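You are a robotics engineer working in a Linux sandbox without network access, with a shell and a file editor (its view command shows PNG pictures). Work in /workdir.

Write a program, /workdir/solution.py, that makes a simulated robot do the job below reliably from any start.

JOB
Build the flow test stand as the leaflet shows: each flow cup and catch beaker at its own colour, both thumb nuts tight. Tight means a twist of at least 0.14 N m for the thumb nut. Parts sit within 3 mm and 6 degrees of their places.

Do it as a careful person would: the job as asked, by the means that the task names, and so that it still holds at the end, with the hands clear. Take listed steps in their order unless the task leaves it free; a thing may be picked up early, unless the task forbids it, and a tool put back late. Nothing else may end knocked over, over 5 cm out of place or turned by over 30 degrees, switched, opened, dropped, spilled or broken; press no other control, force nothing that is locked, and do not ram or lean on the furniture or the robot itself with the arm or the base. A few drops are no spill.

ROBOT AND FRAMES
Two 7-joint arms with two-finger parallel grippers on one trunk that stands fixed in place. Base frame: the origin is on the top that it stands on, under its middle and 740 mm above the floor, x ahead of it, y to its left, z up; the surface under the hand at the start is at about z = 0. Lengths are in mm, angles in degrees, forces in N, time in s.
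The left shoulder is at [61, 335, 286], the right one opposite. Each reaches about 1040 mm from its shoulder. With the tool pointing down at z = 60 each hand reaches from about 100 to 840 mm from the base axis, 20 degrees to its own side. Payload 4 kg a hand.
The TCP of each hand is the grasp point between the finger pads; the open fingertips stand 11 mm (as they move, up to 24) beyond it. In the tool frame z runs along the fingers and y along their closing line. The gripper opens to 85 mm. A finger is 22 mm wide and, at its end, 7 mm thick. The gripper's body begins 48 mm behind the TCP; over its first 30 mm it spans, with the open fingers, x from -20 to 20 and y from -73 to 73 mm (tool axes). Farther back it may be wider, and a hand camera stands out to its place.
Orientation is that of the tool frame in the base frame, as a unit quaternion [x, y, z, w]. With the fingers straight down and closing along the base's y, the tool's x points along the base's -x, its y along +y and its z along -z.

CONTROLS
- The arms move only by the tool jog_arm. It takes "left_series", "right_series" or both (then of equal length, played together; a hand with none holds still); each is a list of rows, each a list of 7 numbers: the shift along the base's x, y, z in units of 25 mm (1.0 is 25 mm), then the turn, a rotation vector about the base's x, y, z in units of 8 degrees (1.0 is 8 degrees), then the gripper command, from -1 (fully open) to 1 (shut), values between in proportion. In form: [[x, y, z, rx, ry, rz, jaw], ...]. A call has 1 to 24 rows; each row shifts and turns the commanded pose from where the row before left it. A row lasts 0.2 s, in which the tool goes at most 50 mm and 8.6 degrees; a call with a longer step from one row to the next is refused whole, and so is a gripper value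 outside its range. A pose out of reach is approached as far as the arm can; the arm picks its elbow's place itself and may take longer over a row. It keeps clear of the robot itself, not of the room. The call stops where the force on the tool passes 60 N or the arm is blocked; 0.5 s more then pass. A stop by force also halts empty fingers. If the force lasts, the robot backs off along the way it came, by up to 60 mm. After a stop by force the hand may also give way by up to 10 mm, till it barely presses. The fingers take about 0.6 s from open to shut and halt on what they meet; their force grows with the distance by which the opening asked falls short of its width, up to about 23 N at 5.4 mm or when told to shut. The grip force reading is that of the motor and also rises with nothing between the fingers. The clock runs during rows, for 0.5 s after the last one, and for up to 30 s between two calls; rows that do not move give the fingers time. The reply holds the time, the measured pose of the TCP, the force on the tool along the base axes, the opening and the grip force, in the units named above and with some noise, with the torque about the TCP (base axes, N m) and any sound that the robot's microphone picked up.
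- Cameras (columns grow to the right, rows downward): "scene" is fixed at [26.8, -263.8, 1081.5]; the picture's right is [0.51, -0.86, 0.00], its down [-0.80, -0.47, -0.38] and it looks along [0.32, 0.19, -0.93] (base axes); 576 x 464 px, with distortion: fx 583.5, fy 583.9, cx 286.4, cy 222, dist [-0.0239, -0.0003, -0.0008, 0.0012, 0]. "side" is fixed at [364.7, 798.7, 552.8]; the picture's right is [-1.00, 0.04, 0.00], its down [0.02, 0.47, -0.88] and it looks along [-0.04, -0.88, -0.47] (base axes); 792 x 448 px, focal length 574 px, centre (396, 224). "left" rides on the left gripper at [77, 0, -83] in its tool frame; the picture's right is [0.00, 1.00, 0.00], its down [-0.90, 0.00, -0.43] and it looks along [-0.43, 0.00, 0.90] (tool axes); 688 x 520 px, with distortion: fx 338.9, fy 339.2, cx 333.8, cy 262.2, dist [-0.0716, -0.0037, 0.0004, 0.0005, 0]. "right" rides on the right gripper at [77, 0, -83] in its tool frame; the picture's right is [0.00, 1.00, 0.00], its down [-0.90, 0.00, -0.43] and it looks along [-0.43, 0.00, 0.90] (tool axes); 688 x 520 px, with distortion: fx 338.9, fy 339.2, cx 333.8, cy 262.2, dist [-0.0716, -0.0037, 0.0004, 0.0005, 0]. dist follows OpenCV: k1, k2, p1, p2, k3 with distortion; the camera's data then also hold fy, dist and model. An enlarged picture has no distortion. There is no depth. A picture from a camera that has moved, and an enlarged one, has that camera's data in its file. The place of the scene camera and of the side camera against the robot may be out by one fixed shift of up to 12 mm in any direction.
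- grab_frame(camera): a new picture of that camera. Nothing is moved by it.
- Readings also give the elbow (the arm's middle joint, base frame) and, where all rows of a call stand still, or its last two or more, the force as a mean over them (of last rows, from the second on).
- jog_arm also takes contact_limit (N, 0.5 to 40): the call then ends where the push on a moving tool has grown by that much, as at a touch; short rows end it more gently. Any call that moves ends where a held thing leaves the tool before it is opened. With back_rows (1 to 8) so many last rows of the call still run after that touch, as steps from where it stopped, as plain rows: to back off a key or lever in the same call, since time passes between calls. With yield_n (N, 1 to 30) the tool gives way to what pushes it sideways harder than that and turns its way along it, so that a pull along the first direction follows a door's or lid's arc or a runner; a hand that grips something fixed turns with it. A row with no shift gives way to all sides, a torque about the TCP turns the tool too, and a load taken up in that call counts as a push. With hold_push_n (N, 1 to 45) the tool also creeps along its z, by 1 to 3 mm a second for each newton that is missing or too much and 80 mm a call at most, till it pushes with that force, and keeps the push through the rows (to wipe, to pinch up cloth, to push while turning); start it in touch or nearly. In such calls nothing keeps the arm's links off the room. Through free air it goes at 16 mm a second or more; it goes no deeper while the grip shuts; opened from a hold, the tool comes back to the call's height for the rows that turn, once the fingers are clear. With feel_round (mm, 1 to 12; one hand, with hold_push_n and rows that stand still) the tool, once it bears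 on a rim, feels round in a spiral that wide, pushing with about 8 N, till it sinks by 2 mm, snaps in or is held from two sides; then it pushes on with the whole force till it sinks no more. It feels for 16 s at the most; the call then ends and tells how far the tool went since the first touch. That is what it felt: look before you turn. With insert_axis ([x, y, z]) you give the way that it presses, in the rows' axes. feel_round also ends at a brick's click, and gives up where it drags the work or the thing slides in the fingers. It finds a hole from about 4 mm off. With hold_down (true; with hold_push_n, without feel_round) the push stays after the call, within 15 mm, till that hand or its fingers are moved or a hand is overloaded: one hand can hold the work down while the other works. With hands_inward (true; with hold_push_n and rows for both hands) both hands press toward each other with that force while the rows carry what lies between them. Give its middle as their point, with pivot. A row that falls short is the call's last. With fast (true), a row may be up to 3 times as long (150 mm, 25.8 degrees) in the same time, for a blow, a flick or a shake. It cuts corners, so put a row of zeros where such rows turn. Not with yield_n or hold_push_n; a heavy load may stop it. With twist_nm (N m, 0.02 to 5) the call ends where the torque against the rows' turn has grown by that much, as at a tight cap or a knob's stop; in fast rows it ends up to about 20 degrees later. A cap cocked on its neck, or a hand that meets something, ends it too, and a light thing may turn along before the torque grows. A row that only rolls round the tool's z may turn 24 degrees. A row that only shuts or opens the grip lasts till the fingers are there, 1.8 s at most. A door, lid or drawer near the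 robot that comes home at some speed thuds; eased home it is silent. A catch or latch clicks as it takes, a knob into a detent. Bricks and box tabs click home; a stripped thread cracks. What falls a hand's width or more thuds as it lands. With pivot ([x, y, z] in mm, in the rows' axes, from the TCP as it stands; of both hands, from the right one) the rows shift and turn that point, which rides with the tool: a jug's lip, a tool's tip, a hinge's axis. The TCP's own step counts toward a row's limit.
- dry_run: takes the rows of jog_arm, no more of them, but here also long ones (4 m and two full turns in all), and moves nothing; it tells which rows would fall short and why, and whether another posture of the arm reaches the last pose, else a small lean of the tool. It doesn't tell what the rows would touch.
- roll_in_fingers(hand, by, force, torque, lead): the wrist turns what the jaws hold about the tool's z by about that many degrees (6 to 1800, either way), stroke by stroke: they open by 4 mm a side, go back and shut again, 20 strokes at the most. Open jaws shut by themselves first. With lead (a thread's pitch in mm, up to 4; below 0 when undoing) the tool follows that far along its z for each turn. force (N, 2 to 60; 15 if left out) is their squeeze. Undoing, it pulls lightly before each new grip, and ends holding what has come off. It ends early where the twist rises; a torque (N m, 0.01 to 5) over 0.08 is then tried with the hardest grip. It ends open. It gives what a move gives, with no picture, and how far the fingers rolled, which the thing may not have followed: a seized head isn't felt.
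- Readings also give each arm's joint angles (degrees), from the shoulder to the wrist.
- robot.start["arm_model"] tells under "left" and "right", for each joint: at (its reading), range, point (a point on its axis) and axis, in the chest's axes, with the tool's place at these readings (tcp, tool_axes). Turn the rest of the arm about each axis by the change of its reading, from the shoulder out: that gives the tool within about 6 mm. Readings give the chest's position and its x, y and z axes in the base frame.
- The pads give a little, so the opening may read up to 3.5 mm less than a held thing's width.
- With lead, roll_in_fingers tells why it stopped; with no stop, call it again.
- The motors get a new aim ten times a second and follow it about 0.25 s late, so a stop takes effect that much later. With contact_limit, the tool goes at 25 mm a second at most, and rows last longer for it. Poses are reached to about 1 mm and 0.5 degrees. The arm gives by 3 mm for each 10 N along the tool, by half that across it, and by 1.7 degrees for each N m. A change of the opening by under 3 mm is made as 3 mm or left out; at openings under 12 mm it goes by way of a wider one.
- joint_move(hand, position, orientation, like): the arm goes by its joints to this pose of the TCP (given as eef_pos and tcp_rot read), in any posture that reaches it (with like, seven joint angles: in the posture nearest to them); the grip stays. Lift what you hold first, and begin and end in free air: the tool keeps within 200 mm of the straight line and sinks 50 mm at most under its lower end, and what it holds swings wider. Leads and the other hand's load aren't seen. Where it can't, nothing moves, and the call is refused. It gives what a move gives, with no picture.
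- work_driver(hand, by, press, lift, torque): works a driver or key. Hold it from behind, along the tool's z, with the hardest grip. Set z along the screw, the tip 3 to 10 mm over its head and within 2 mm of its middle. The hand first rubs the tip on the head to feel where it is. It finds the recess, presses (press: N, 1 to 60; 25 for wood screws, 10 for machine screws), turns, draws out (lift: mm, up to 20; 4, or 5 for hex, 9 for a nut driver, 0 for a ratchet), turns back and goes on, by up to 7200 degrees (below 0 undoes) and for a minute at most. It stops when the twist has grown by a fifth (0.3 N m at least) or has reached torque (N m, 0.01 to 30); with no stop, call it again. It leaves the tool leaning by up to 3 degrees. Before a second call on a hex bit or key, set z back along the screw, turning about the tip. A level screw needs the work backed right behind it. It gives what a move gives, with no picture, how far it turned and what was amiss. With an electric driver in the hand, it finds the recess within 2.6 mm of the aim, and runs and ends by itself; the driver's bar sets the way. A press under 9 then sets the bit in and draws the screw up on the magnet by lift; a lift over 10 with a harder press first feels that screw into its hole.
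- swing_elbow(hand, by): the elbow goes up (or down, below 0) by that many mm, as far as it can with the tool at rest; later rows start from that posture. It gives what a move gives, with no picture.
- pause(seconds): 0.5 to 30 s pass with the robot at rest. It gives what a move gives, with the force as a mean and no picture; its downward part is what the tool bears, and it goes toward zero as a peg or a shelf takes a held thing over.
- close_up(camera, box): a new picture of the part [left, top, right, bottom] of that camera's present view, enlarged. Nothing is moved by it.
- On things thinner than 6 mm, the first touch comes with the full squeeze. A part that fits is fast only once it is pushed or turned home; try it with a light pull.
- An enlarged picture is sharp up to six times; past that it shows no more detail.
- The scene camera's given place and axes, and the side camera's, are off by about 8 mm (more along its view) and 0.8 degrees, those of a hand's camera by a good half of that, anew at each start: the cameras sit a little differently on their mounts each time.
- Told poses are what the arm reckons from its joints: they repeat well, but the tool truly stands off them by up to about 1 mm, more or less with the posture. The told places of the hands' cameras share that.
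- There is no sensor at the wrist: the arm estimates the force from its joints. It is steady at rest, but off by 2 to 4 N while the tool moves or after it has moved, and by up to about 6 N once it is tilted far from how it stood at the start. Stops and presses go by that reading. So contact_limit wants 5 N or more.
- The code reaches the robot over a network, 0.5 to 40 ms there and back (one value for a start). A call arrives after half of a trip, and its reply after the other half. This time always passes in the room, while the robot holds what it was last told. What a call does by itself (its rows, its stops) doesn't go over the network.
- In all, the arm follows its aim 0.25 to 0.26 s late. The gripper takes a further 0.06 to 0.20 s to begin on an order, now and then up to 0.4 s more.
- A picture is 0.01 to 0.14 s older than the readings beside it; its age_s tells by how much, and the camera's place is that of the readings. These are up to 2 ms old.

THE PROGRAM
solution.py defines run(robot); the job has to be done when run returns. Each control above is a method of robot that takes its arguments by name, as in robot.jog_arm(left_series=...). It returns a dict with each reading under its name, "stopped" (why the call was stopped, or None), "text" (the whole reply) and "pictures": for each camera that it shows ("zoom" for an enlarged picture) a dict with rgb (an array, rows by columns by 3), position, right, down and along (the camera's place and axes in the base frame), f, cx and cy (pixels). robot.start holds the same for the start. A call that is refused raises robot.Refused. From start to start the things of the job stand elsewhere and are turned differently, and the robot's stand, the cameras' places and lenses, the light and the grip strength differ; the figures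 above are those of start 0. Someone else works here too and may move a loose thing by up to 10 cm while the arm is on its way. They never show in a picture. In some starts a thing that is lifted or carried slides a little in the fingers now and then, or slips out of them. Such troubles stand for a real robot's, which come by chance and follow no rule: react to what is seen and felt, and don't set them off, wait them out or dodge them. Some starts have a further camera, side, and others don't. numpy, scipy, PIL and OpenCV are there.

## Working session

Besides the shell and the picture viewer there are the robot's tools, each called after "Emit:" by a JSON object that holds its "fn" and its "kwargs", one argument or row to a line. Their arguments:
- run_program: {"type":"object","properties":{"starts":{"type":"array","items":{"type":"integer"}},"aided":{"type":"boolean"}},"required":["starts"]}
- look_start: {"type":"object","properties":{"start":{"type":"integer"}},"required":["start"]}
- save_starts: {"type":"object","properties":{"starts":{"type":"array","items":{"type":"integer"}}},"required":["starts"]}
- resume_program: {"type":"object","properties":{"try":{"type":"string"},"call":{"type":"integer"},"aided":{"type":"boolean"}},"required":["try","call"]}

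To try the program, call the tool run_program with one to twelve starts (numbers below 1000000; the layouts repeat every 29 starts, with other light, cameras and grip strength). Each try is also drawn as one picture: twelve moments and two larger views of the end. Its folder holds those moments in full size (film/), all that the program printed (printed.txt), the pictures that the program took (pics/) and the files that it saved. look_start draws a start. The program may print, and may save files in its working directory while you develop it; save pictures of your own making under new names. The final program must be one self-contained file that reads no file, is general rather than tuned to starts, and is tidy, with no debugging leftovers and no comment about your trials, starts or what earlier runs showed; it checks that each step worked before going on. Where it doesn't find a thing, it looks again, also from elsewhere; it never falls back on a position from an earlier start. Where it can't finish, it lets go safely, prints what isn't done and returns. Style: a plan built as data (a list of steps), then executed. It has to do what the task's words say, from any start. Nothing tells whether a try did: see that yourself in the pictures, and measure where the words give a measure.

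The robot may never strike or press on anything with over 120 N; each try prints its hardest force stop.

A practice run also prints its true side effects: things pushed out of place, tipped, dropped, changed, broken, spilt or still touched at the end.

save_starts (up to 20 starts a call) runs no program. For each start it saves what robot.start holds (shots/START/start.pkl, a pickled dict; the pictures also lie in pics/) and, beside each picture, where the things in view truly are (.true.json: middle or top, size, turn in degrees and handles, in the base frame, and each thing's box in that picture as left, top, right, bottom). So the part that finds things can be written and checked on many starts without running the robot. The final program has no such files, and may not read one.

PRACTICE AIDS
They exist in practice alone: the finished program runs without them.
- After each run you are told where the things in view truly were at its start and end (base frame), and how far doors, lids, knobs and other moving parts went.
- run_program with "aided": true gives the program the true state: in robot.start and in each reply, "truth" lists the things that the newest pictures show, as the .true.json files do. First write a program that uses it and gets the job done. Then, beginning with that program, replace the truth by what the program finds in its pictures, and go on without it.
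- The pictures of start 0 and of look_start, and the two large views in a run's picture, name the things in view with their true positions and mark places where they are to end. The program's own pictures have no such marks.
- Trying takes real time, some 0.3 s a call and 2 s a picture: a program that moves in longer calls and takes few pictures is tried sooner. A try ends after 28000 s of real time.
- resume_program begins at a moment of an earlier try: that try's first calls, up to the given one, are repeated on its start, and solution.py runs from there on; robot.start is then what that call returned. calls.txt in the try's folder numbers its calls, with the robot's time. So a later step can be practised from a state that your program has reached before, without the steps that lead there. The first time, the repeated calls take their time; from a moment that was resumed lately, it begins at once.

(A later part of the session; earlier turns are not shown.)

```bash
cd /workdir && wc -l src/*.py && cat src/i_build.py
```

```text
   288 src/a_geometry.py
   152 src/b_kit.py
   116 src/c_arm.py
   105 src/d_view.py
   125 src/e_fit.py
   322 src/f_find.py
   326 src/g_motion.py
   242 src/h_plan.py
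   659 src/i_build.py
  2335 total


# ---------------------------------------------------------------------------------------------
# Finding out where things are
# ---------------------------------------------------------------------------------------------

FIRM, SLID = (0.15, 0.6, 0.1, 0.2, 0.1, 0.2), (4, 0.6, 4, 0.3, 6, 0.3)
PADS = 12 * Z


class Surveyor(Planner):
    """Keeps track of the stand and the parts by looking at them."""

    def survey(self):
        """Finds the stand, how the hands' cameras sit, and the parts."""
        pictures, cameras = self.robot.start["pictures"], ("left", "right", "scene")
        for _ in range(3):
            matches = [match_stand(View(pictures[camera])) for camera in cameras]
            score, stand = max(matches, key=lambda match: match[0] + 0.25 * (match is not matches[2] and match[0] > 0.55))
            if score > 0.35:
                break
            pictures = {camera: self.robot.grab_frame(camera=camera)["pictures"][camera] for camera in cameras}
        else:
            raise Setback("the base of the stand is not to be seen")
        self.fixed = furniture(stand)
        self.haze = Thing(Shape(Box((-400, 400), (-600, 600), (0, 130))), stand)
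        turned = {hand: self.calibration_views(hand) for hand in self.hands}
        views = self.look_over(self.table_spots(), 270, 100, 12)
        stands = [calibrate(hand, self.stand, turned[hand], [view for view in views if view.hand is hand])[0]
                  for hand in self.hands]
        self.fixed = furniture(displaced(stands[0], motion_between(*stands) / 2))
        self.find_on_table(views + sum(turned.values(), []))
        self.haze = None

    def calibration_views(self, hand):
        """Calibrates a hand's camera on the base, and returns the views that it took for that."""
        for place in ((-15, 0, 175), (-15, 40, 190), (-15, -40, 190), (-50, 0, 210)):
            tool = self.stand @ shift(place) @ turn(Z, [180]) @ DOWN
            (posture,), (discomfort,) = self.postures(hand, tool, self.obstacles(hand))
            if np.isfinite(discomfort):
                views = [self.look_from(hand, np.append(posture[:6], roll)) for roll in (-120, 0, 120)]
                stand, support = calibrate(hand, self.stand, views)
                if support > 0.45:
                    self.fixed = furniture(stand)
                    return views
        raise Setback(f"the {hand.side} camera does not show the base clearly")

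    def table_spots(self, middle=(0, 0), reach=1000):
        spots = grid(spread(-320, 320, 40), spread(-560, 560, 40), [20.0])
        spots = apply(self.stand, spots[(abs(spots[:, :2] - middle[:2]) < reach).all(1)])
        return spots[clearance([POLE, *(hand.arm.column for hand in self.hands)], spots) > 5]

    def look_over(self, spots, height, pitch, count, earlier=()):
        return [self.look_from(*vantage) for vantage in self.vantage_points(spots, height, pitch, count, earlier)]

    def missing(self):
        return [part for part in self.parts if part.pose is None]

    def known(self, but=()):
        return [thing for thing in self.scenery(but) if thing in self.parts]

    def find_in(self, views, middle=(0, 0), reach=1000):
        """Looks for the missing parts in a square of the table. The big ones go first, as they hide others."""
        area = np.clip([np.subtract(middle[:2], reach), np.add(middle[:2], reach)], (-380, -596), (380, 596))
        for kinds in ({BRIDGE}, {PLATE}, {part.kind for part in self.parts} - {BRIDGE, PLATE}):
            missing = [part for part in self.missing() if part.kind in kinds]
            known = [thing for thing in self.scenery([self.haze]) if thing not in self.fixed.values()]
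            if missing:
                find_parts(missing, views, self.stand, self.fixed, known, area)

    def find_on_table(self, views):
        self.find_in(views)
        for height in (230, 190):
            if self.missing():
                views += self.look_over(self.table_spots(), height, 80, 5, views)
                self.find_in(views)

    def search(self, part, seats):
        """Looks for a part around where it was last seen, then on the stand, then all over the table."""
        if part.last_seen is not None:
            middle, views = apply(inverse(self.stand), part.last_seen[None])[0], []
            for reach, height in ((130, 200), (220, 240)):
                if part.pose is None:
                    views += self.look_over(self.table_spots(middle, reach), height, 70, 4, views)
                    self.find_in(views, middle, reach + 40)
        if part.pose is None:
            self.search_stand(part, seats)
        if part.pose is None:
            self.find_on_table(self.look_over(self.table_spots(), 270, 100, 12))
        part.last_seen = None

    def search_stand(self, part, seats):
        """Looks for a part that has dropped into one of the seats, or onto the base or the bridge."""
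        kind, known, things = part.kind, self.known(), self.scenery()
        views = self.look_over(self.table_spots((0, 0), 170), 260, 70, 6)
        floors = [apply(self.stand, SLAB.top(5))]
        floors += [apply(twin(BRIDGE, bridge.pose, self.stand), bridge.shape.bounds.top(5) - sunk * Z)
                   for bridge in known if bridge.kind is BRIDGE for sunk in (0, 8)]
        best = 0.55
        for pose in chain(seats, *(islice(scan(kind, spots, views, known), 6) for spots in floors)):
            nearby = best_views(views, pose[:3, 3], 5, known)
            if len(nearby) > 1:
                result = best_look_alike(kind, sight(kind, pose, nearby, things), nearby, things)
                taken = any(overlap(Thing(kind.shape, result.pose), other) > 3 for other in known if other.kind is kind)
                if result.support > best and not taken:
                    best, part.pose, part.views = result.support, settled(kind, result.pose, things), nearby

    def confirm(self, part, view):
        """Corrects the pose of a part that lies loose from a close view, and from earlier ones unless it has moved."""
        kind, things = part.kind, self.scenery([part])

        def fitted(pose, views):
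            pose = best_look_alike(kind, sight(kind, pose, views, things), views, things).pose
            resting = Thing(kind.shape, settled(kind, pose, things))
            return fit(resting, [view], things, (3, 3, 0.1, 0.2, 0.2, 0.5), (2, 1.3, 0.8))

        part.views = [view, *part.views[:4]]
        result = fitted(part.pose, part.views)
        if result.edges < 20:
            return
        if result.support < 0.7:
            spots = apply(inverse(self.stand), part.position[None]) + grid(spread(-20, 20, 4), spread(-20, 20, 4), [0])
            spots[:, 2] = ground(spots)
            others = scan(kind, apply(self.stand, spots), [view], self.known([part]))
            alone = max((fitted(pose, [view]) for pose in [part.pose, *islice(others, 3)]), key=merit)
            if merit(alone) > merit(result) + 0.1:
                result, part.views = alone, [view]
        if result.support < 0.45:
            part.forget()
            raise Setback(f"the {kind.name} is not where it was")
        part.pose = twin(kind, settled(kind, result.pose, things), part.pose)

    def is_gone(self, part, view):
        """Whether the view shows the place of a part well, and the part is not there."""
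        result = fit(part, [view], self.scenery(), (2, 2, 0.3, 3, 3, 3), (3, 2, 1.3))
        return result.edges > 60 and result.support < 0.3

    def measure_hold(self, hand, views):
        """Finds how the load sits in the fingers. It counts as having slid only if that explains the views better."""
        part, tool = hand.load, views[0].told @ inverse(hand.told_camera)

        def fitted(hold, doubt):
            return fit(Thing(part.shape, tool @ hold), views, [hand.fingers(), *self.scenery()], doubt,
                       (3, 2, 1.3, 0.8, 0.6, 0.5), tool[:3, :3])

        def worth(result):
            return result.support - 0.02 * norm((inverse(tool) @ result.pose - hand.hold)[:3, 3])

        def best_slide(slides):
            starts = [shift((x, 0, z) + PADS) @ turn(Y, angle) @ shift(-PADS) @ hand.hold for x, z, angle in slides]
            return max((fitted(start, SLID) for start in starts), key=worth)

        firm = fitted(hand.hold, FIRM)
        if firm.edges < 20:
            return
        slid = best_slide(product([0], [0], (0, -4, 4)))
        if max(firm.support, slid.support) < 0.65:
            slid = max(slid, best_slide(product((-7, 0, 7), (-4, 4, 12), (-15, -5, 5, 15))), key=worth)
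        result = slid if slid.support > firm.support + (0.05 if len(views) == 1 else -0.02) else firm
        if result.support < 0.3:
            raise Setback(f"the {part.kind.name} cannot be made out in the fingers")
        hand.hold = inverse(tool) @ result.pose
        part.pose = hand.pose @ hand.hold

    def find_base(self, view):
        """Fits the base to a view. How that has it off its place is the error of the arm that took the view."""
        others = [thing for hand in self.hands for thing in (hand.load, hand.fingers()) if thing]
        doubt = np.array([0.3, 0.3, 0.2, 0.005, 0.005, 0.05])
        result = fit(self.fixed["base"], [view], self.scenery() + others, doubt, (3, 2, 1.3, 0.8, 0.6))
        return result if result.support > 0.45 and result.edges > 60 else Fit(self.stand, 0, 0, np.diag(doubt ** -2))

    def look_together(self, hands):
        """A view from each hand, all moved so that they agree with the first on the base.

        Also returns how far the base is off its place there, and for each view how well it tells that.
        """
        views = [self.look(hand) for hand in hands]
        bases = [self.find_base(view) for view in views]
        for view, base in zip(views, bases):
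            view.move(bases[0].pose @ inverse(base.pose))
        return views, bases[0].pose @ inverse(self.stand), [base.information for base in bases]

    def against_base(self, part, views, certainties):
        """Where a held part is against the base. Each view has its say as far as it shows both."""
        things = [*self.scenery(), *(hand.fingers() for hand in self.hands)]
        fits = [fit(part, [view], things, (0.5, 0.5, 0.2, 0.3, 0.3, 0.3), (2, 1.3, 0.8, 0.6, 0.5)) for view in views]
        weights = [np.linalg.inv(np.linalg.inv(result.information) + np.linalg.inv(certainty))
                   for result, certainty in zip(fits, certainties)]
        pulls = [weight @ motion_between(part.pose, result.pose) for weight, result in zip(weights, fits)]
        return displaced(part.pose, np.linalg.solve(sum(weights), sum(pulls)))

    def locate(self, part, views, drift, doubt=(2, 2, 2, 3, 3, 3)):
        """Fits a part that is taken to sit in its place. The pose found is in the reckoning of the views."""
        others = [Thing(thing.shape, drift @ thing.pose) for thing in self.scenery([part])]
        others += [hand.load for hand in self.hands if hand.load]
        fits = (fit(Thing(part.shape, drift @ part.pose @ slump), views, others, doubt, (3, 2, 1.3, 0.8, 0.6))
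                for slump in (frame(), *part.kind.slumps))
        upright = next(fits)
        return upright if upright.support > 0.65 else max([upright, *fits], key=merit)

    def sits_at(self, part, views, drift):
        """Whether the views show the part at the pose that it is taken to have; None if they do not show that place."""
        result = self.locate(part, views, drift)
        return result.support > 0.45 and is_near(part.kind, result.pose, drift @ part.pose) if result.edges > 20 else None

    def refit(self, part, views, drift):
        """How far a built-in part is off its place in the views, given how far the base is."""
        result = self.locate(part, views, drift, (1, 1, 0.4, 0.005, 0.005, 0.3 if part.kind.is_long else 0.005))
        if result.support < 0.3 and result.edges > 60:
            raise Mishap(f"the {part.kind.name} is not to be seen in its place")
        return result.pose @ inverse(part.pose) if result.support > 0.5 and result.edges > 15 else drift


# ---------------------------------------------------------------------------------------------
# The work
# ---------------------------------------------------------------------------------------------

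ATTEMPTS = 12
AIMS = [(0, 0), (0, 0), (0, -1), (0, 1), (1, 0), (-1, 0)]
WATCHED = (PLATE, BRIDGE, TIMER)
TOUCH = 9.0
TWIST, PITCH = 0.3, 1.0
MOST_LEAN = 2.5


class Builder(Surveyor):
    """Carries out the steps of a plan."""

    def __init__(self, robot, plan):
        super().__init__(robot)
        self.plan, self.done = plan, set()
        self.parts = [Part(step.kind, step.colour) for step in plan if step.action is Builder.put]
        self.built = {}

    def left_to_do(self):
        return [step for step in self.plan if step not in self.done]

    def loose(self):
        return [part for part in self.parts if part not in self.built.values()]

    def undo(self, place):
        """Counts the part at a place as loose again."""
        self.done -= {step for step in self.plan if step.place == place}
        del self.built[place]

    def work(self):
        """Does the first step that is left, again and again, until none is left or one keeps failing."""
        setbacks = Counter()
        while self.left_to_do() and max(setbacks.values(), default=0) < ATTEMPTS:
            step = self.left_to_do()[0]
            setbacks[step] += not self.perform(step)

    def host(self, step):
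        """The built-in part that carries the step's part."""
        hosts = [place for place, part in self.built.items() if part.kind is step.host]
        return self.built[min(hosts, key=lambda place: norm(np.subtract(place, step.place)))]

    def home(self, step):
        """Where the step's part belongs."""
        return self.stand @ shift(step.place)

    def seat(self, step):
        """Where the step's part is let go."""
        return shift(step.kind.short * Z) @ self.home(step)

    def perform(self, step):
        """Tries a step. Tells whether it worked."""
        try:
            step.action(self, step)
        except Setback as setback:
            print(f"{step.text}: {setback}")
            self.make_safe()
            if isinstance(setback, Mishap):
                with suppress(Setback):
                    self.inspect(step)
            return False
        self.done.add(step)
        return True

    def put(self, step):
        """Fetches a part, by way of a free spot if it lies awkwardly, and lowers it into its seat.

        A nut on its stud or a plunger in its cup may be caught there, so it is left for the next step to finish.
        """
        for _ in range(5):
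            suitable = self.suitable_parts(step)
< truncated lines 298-395 >
...= part, ()
        hand.hold = shift(apply(inverse(reached), tool[None, :3, 3])[0] * [1, 0, 1]) @ inverse(tool) @ part.pose
        start = hand.pose
        hand.origin = pick._replace(tool=start, posture=hand.arm.follow(hand.posture, shift(pick.way[-1]) @ tool, 8))
        for offset in pick.way:
            if not self.jog(hand, shift(offset) @ start, step=5, contact_limit=20):
                raise Mishap(f"the {part.kind.name} is caught on something")
        return True

    def tool_for(self, hand, seat):
        """The tool's pose that has the load in a seat."""
        return twin(hand.load.kind, seat, hand.load.pose) @ inverse(hand.hold)

    def lower(self, hand, seat):
        """Lowers the load until it bears. Returns how far above the seat that is."""
        self.jog(hand, shift((seat[2, 3] - hand.load.position[2] - 2) * Z) @ hand.pose, step=2, contact_limit=TOUCH)
        return hand.load.position[2] - seat[2, 3]

    def lift(self, hand, rise):
        """Raises the hand. Tells False if it, or its load, is caught on something."""
        return self.jog(hand, shift(rise * Z) @ hand.pose, step=5, contact_limit=15)

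    def press(self, hand, slide=np.zeros(3), **options):
        """Pushes down lightly, while sliding sideways by so much."""
        rows = np.diff(spread(0, 1, 4 / (norm(slide) + 8)))[:, None] * np.append(slide, [0, 0, 0])
        self.rows(hand, [*rows, np.zeros(6), np.zeros(6)], hold_push_n=TOUCH, insert_axis=[0, 0, -1], **options)

    def let_go(self, hand, rise):
        """Opens the fingers a little, takes them straight up and opens them wide."""
        hand.load = None
        self.grip(hand, hand.width + 2 + SLACK)
        self.jog(hand, shift(rise * Z) @ hand.pose, step=10)
        hand.opening = min(hand.opening + 30, FULL_OPENING)
        self.rows(hand, [np.zeros(6)] * 3)

    def lay_down(self, hand, place):
        """Sets the load down on a free spot."""
        part, seat = hand.load, place.tool @ hand.hold
        self.measure_hold(hand, [self.look_from(hand, place.posture, 0)])
        self.jog(hand, shift(10 * Z) @ self.tool_for(hand, seat))
        self.lower(hand, seat)
        self.let_go(hand, HEADROOM + 20)
        self.confirm(part, self.look(hand))

    def gauge(self, hands, step):
        """Looks at the first hand's load and at its seat. Returns the seat's pose in the reckoning of that arm."""
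        part, (views, drift, certainties) = hands[0].load, self.look_together(hands)
        self.measure_hold(hands[0], views)
        if step.host:
            drift = self.refit(self.host(step), views, drift)
        if len(views) > 1:
            drift = part.pose @ inverse(self.against_base(part, views, certainties)) @ drift
        return drift @ self.seat(step)

    def line_up(self, hands, step, seat, aside):
        """Takes the load to just above its seat, looking again until it needs next to no correction."""
        hand, lift = hands[0], shift((*aside, step.kind.entry + HOVER))
        self.home_in(hand, lift @ self.tool_for(hand, seat))
        for _ in range(3):
            seat = self.gauge(hands, step)
            off = misfit(hand.load, lift @ seat)
            self.home_in(hand, lift @ self.tool_for(hand, seat))
            if off < 3:
                break
        return seat

    def insert(self, hand, step, place):
        """Lowers the load into its seat and checks it there.

        The other hand watches from the side where the first cannot see the part well, or it has not gone in at once.
        """
        part, hands = hand.load, [hand]
        self.travel(hand, place.posture)
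        seat = self.gauge(hands, step)
        for attempt, aside in enumerate(AIMS):
            if len(hands) == 1 and (part.kind in WATCHED or attempt):
                self.jog(hand, shift((step.kind.entry + HOVER + 5) * Z) @ self.tool_for(hand, seat))
                spots = apply(seat, part.shape.bounds.corners)
                if self.side_view(self.other(hand), np.vstack([spots, spots + step.kind.entry * Z]), hand.pose[:3, 1]):
                    hands.append(self.other(hand))
                    seat = self.gauge(hands, step)
            seat = self.line_up(hands, step, seat, aside)
            hover = hand.pose
            if self.lower(hand, seat) > 2:
                self.press(hand, **({} if part.kind.is_long else {"feel_round": min(2 + attempt, 4)}))
            seat = self.gauge(hands, step)
            if misfit(part, seat) < part.kind.leeway:
                break
            if not self.lift(hand, hover[2, 3] + 5 - hand.pose[2, 3]):
                self.lower(hand, seat)
                break
        else:
            raise Mishap("the part does not go in")
        self.let_go(hand, part.kind.entry + HEADROOM)
        self.check(step, part, hands)

    def check(self, step, part, hands):
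        """Counts a part as built in if the cameras show it in its seat, if need be at a second look from the side."""
        part.pose = twin(part.kind, self.seat(step) if part.kind is NUT else self.home(step), part.pose)
        views, drift, _ = self.look_together(hands)
        if not self.sits_at(part, views, drift):
            self.travel(self.other(hands[0]), PARKED)
            self.side_view(hands[0], apply(part.pose, part.shape.bounds.corners), self.stand[:3, 0])
            part.views, (views, drift, _) = views, self.look_together(hands[:1])
            if not self.sits_at(part, views, drift):
                self.confirm(part, views[0])
                raise Mishap("the part does not sit in its place")
        self.built[step.place] = part

    def hover_over(self, part, depth, spare, closing=None):
        """Takes a hand over a built-in part, to grip its top so deep; if a direction is given, to close along it."""
        band = part.kind.bands[0]
        grip = shift((band.high - depth + fingertip(band.width)) * Z) @ DOWN
        stations, entries = self.places(part.kind, part.pose[None], grip, band.width + spare, self.scenery([part]))
        stations = [station for station in stations if closing is None or abs(station.tool[:3, 1] @ closing) > 0.95]
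        options = [(hand, self.best_station(hand, stations, entries, self.obstacles(hand, [part]), hand.posture))
                   for hand in self.hands]
        if not any(station for _, station in options):
            raise Setback(f"there is no room over the {part.kind.name}")
        hand, station = min((pair for pair in options if pair[1]), key=lambda pair: pair[1].cost + 2 * pair[0].is_at(PARKED))
        self.travel(hand, station.posture)
        self.grip(hand, station.opening)
        self.rows(hand, [np.zeros(6)] * 2)
        return hand, station

    def straighten(self, step):
        """Looks at a plunger from two sides. Where it leans or is hard to make out, a pinch on its knob stands it up."""
        plunger, upright, unseen = self.built[step.place], 0, 0
        for closing in [*self.stand[:3, :2].T] * 4:
            hand, station = self.hover_over(plunger, 30, 35, closing)
            views, drift, _ = self.look_together([hand])
            seen = self.sits_at(plunger, views, drift)
            unseen += not seen
            if unseen > 2:
                raise Mishap("the plunger is not in its cup")
            pose = self.locate(plunger, views, drift).pose if seen else drift @ plunger.pose
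            (disc, knob), across = apply(pose, np.array([DISC, KNOB])), unit(hand.pose[:3, 1] * [1, 1, 0])
            lean = abs(90 - angle_between(knob - disc, across)) if seen else np.inf
            upright += 1 if lean < MOST_LEAN else -upright
            if upright == 2:
                return
            if not upright:
                aim = knob + across * (across @ (disc - knob))
                self.pinch(hand, shift((aim - plunger.position) * [1, 1, 0]) @ station.tool, plunger.kind.bands[0].width)
        if lean > 2 * MOST_LEAN:
            raise Setback("the plunger does not stay upright")

    def pinch(self, hand, tool, width):
        """Shuts the fingers on a part and lets go again. They rise as they close, so that it cannot jam as it stands up."""
        self.home_in(hand, shift(35 * Z) @ tool)
        if not self.jog(hand, tool, step=5, contact_limit=7):
            raise Setback("the fingers met something on their way in")
        openings = np.arange(hand.opening - 4, width - 2, -4).tolist()
        self.rows(hand, [(0, 0, 2, 0, 0, 0)] * len(openings), openings)
        self.grip(hand, 0)
        self.jog(hand, shift(-2 * Z) @ hand.pose, step=2, contact_limit=7)
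        self.let_go(hand, HEADROOM)

    def tighten(self, step):
        """Runs a nut down its stud until the twist is there, and tries it once more. The turns tell how far down it is."""
        nut, bottom = self.built[step.place], self.home(step)[2, 3]
        hand, station = self.hover_over(nut, 7.5, 10)
        views, drift, _ = self.look_together([hand])
        found = self.locate(nut, views, drift, (1, 1, 0.2, 0.02, 0.02, 0.02))
        if found.support < 0.45:
            self.undo(step.place)
            nut.forget()
            raise Setback("the nut is not on its stud")
        tool, tight = shift((found.pose - nut.pose)[:3, 3]) @ station.tool, 0
        self.home_in(hand, shift(15 * Z) @ tool)
        for _ in range(7):
            self.jog(hand, frame(hand.pose[:3, :3], tool[:3, 3]), step=5, contact_limit=7)
            reply = self.call("roll_in_fingers", hand=hand.side, by=1800, force=15, torque=TWIST, lead=PITCH)
            sunk = shift(-min(PITCH * reply["fingers rolled"] / 360, nut.position[2] - bottom) * Z)
            nut.pose, tool = sunk @ nut.pose, sunk @ tool
            tight = tight + 1 if "torque asked" in (reply["stopped"] or "") else 0
            self.grip(hand, station.opening)
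            if tight == 2:
                break
        self.jog(hand, shift(HEADROOM * Z) @ hand.pose, step=10)
        if tight < 2 or nut.position[2] > bottom + 2.5:
            raise Setback("the nut does not come down tight")

    def inspect(self, step):
        """Looks at the built parts from several sides. One that is seen not to be in its place has to be put in again."""
        doubts = dict.fromkeys(self.built.values(), 0)
        for hand, heading in zip(self.hands * 2, (-35, 35, 10, -10)):
            if doubts:
                spots = np.vstack([apply(part.pose, part.shape.bounds.corners) for part in doubts])
                self.travel(self.other(hand), PARKED)
                if self.side_view(hand, spots, (self.stand @ turn(Z, heading))[:3, 0]):
                    views, drift, _ = self.look_together([hand])
                    verdicts = {part: self.sits_at(part, views, drift) for part in doubts}
                    self.note_leaning([part for part, sits in verdicts.items() if sits], views, drift)
                    doubts = {part: doubts[part] + (sits is False) for part, sits in verdicts.items() if not sits}
        sound = [part for part in self.built.values() if doubts.get(part, 0) < 2]
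        astray = {place: part for place, part in self.built.items()
                  if part not in sound and not any(rests_on(other, part) for other in sound)}
        for place in astray:
            self.undo(place)
        if astray:
            raise Setback("out of place: " + ", ".join(part.kind.name for part in astray.values()))

    def note_leaning(self, parts, views, drift):
        """Has those of the parts straightened once more that have toppled in their seats."""
        for step in self.plan:
            part = self.built.get(step.place)
            if step.action is Builder.straighten and part in parts:
                if angle_between(self.locate(part, views, drift).pose[:3, 2], Z) > 2 * MOST_LEAN:
                    self.done.discard(step)

    def make_safe(self):
        """Takes the hands up into free air and sets down what they hold. What is caught is left where it is."""
        for hand in self.hands:
            with suppress(Setback):
                if hand.pose[2, 3] < 190 and not self.lift(hand, 40) and hand.load:
                    self.abandon(hand)
        for hand in self.hands:
            with suppress(Setback):
                if hand.load:
                    self.set_aside(hand)

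    def set_aside(self, hand):
        """Sets the load down on a free spot or, failing that, where it came from or right below."""
        part = hand.load
        stations = (self.places(part.kind, stops, inverse(hand.hold), hand.width + 2, self.scenery())
                    for stops in self.stops(part, part.position))
        places = (self.best_station(hand, *options, self.obstacles(hand), hand.posture) for options in stations)
        for place in [*islice(filter(None, places), 2), hand.origin]:
            try:
                return self.lay_down(hand, place)
            except Setback:
                if not hand.load:
                    raise
        self.abandon(hand)

    def abandon(self, hand):
        """Lowers the load until it bears on what is below, and lets it go there."""
        try:
            self.lower(hand, frame())
        finally:
            if hand.load:
                hand.lose()
                self.let_go(hand, HEADROOM)


Step = namedtuple("Step", "text action kind colour place host", defaults=[None] * 4)
SIDES = {"left": LEFT, "right": RIGHT}
PLAN = [
    Step("ruled plate into its slots", Builder.put, PLATE, "grey", (SLOT_X, -0.5, 58)),
    *(Step(f"{colour} beaker into its ring", Builder.put, BEAKER, colour, (0, y, 44)) for colour, y in STATIONS.items()),
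    *(Step(f"{side} leg into its socket", Builder.put, LEG, "grey", (0, y, 80)) for side, y in SIDES.items()),
    Step("bridge onto the studs", Builder.put, BRIDGE, "grey", (0, 0, 119)),
    *(Step(f"{side} thumb nut {text}", action, NUT, "brass", (0, y, 130.5), LEG)
      for side, y in SIDES.items() for text, action in (("onto its stud", Builder.put), ("tight", Builder.tighten))),
    *(Step(f"{colour} cup into the bridge", Builder.put, CUP, colour, (0, y, 121), BRIDGE)
      for colour, y in STATIONS.items()),
    *(Step(f"plunger {text} the {colour} cup", action, PLUNGER, "grey", (0, y, 146), CUP)
      for colour, y in STATIONS.items() for text, action in (("into", Builder.put), ("upright in", Builder.straighten))),
    Step("sand timer into the right front ring", Builder.put, TIMER, "red", (FRONT_RING_X, RIGHT, 60.5)),
    Step("level into the left front ring", Builder.put, LEVEL, "lime", (FRONT_RING_X, LEFT, 31)),
    Step("last look at the whole stand", Builder.inspect),
]


def run(robot):
    builder = Builder(robot, PLAN)
    try:
        builder.survey()
        builder.work()
        for hand in builder.hands:
            builder.travel(hand, PARKED)
    except Setback as setback:
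        print(setback)
    left = builder.left_to_do()
    print("Not done: " + "; ".join(step.text for step in left) if left else "The stand is built.")
```

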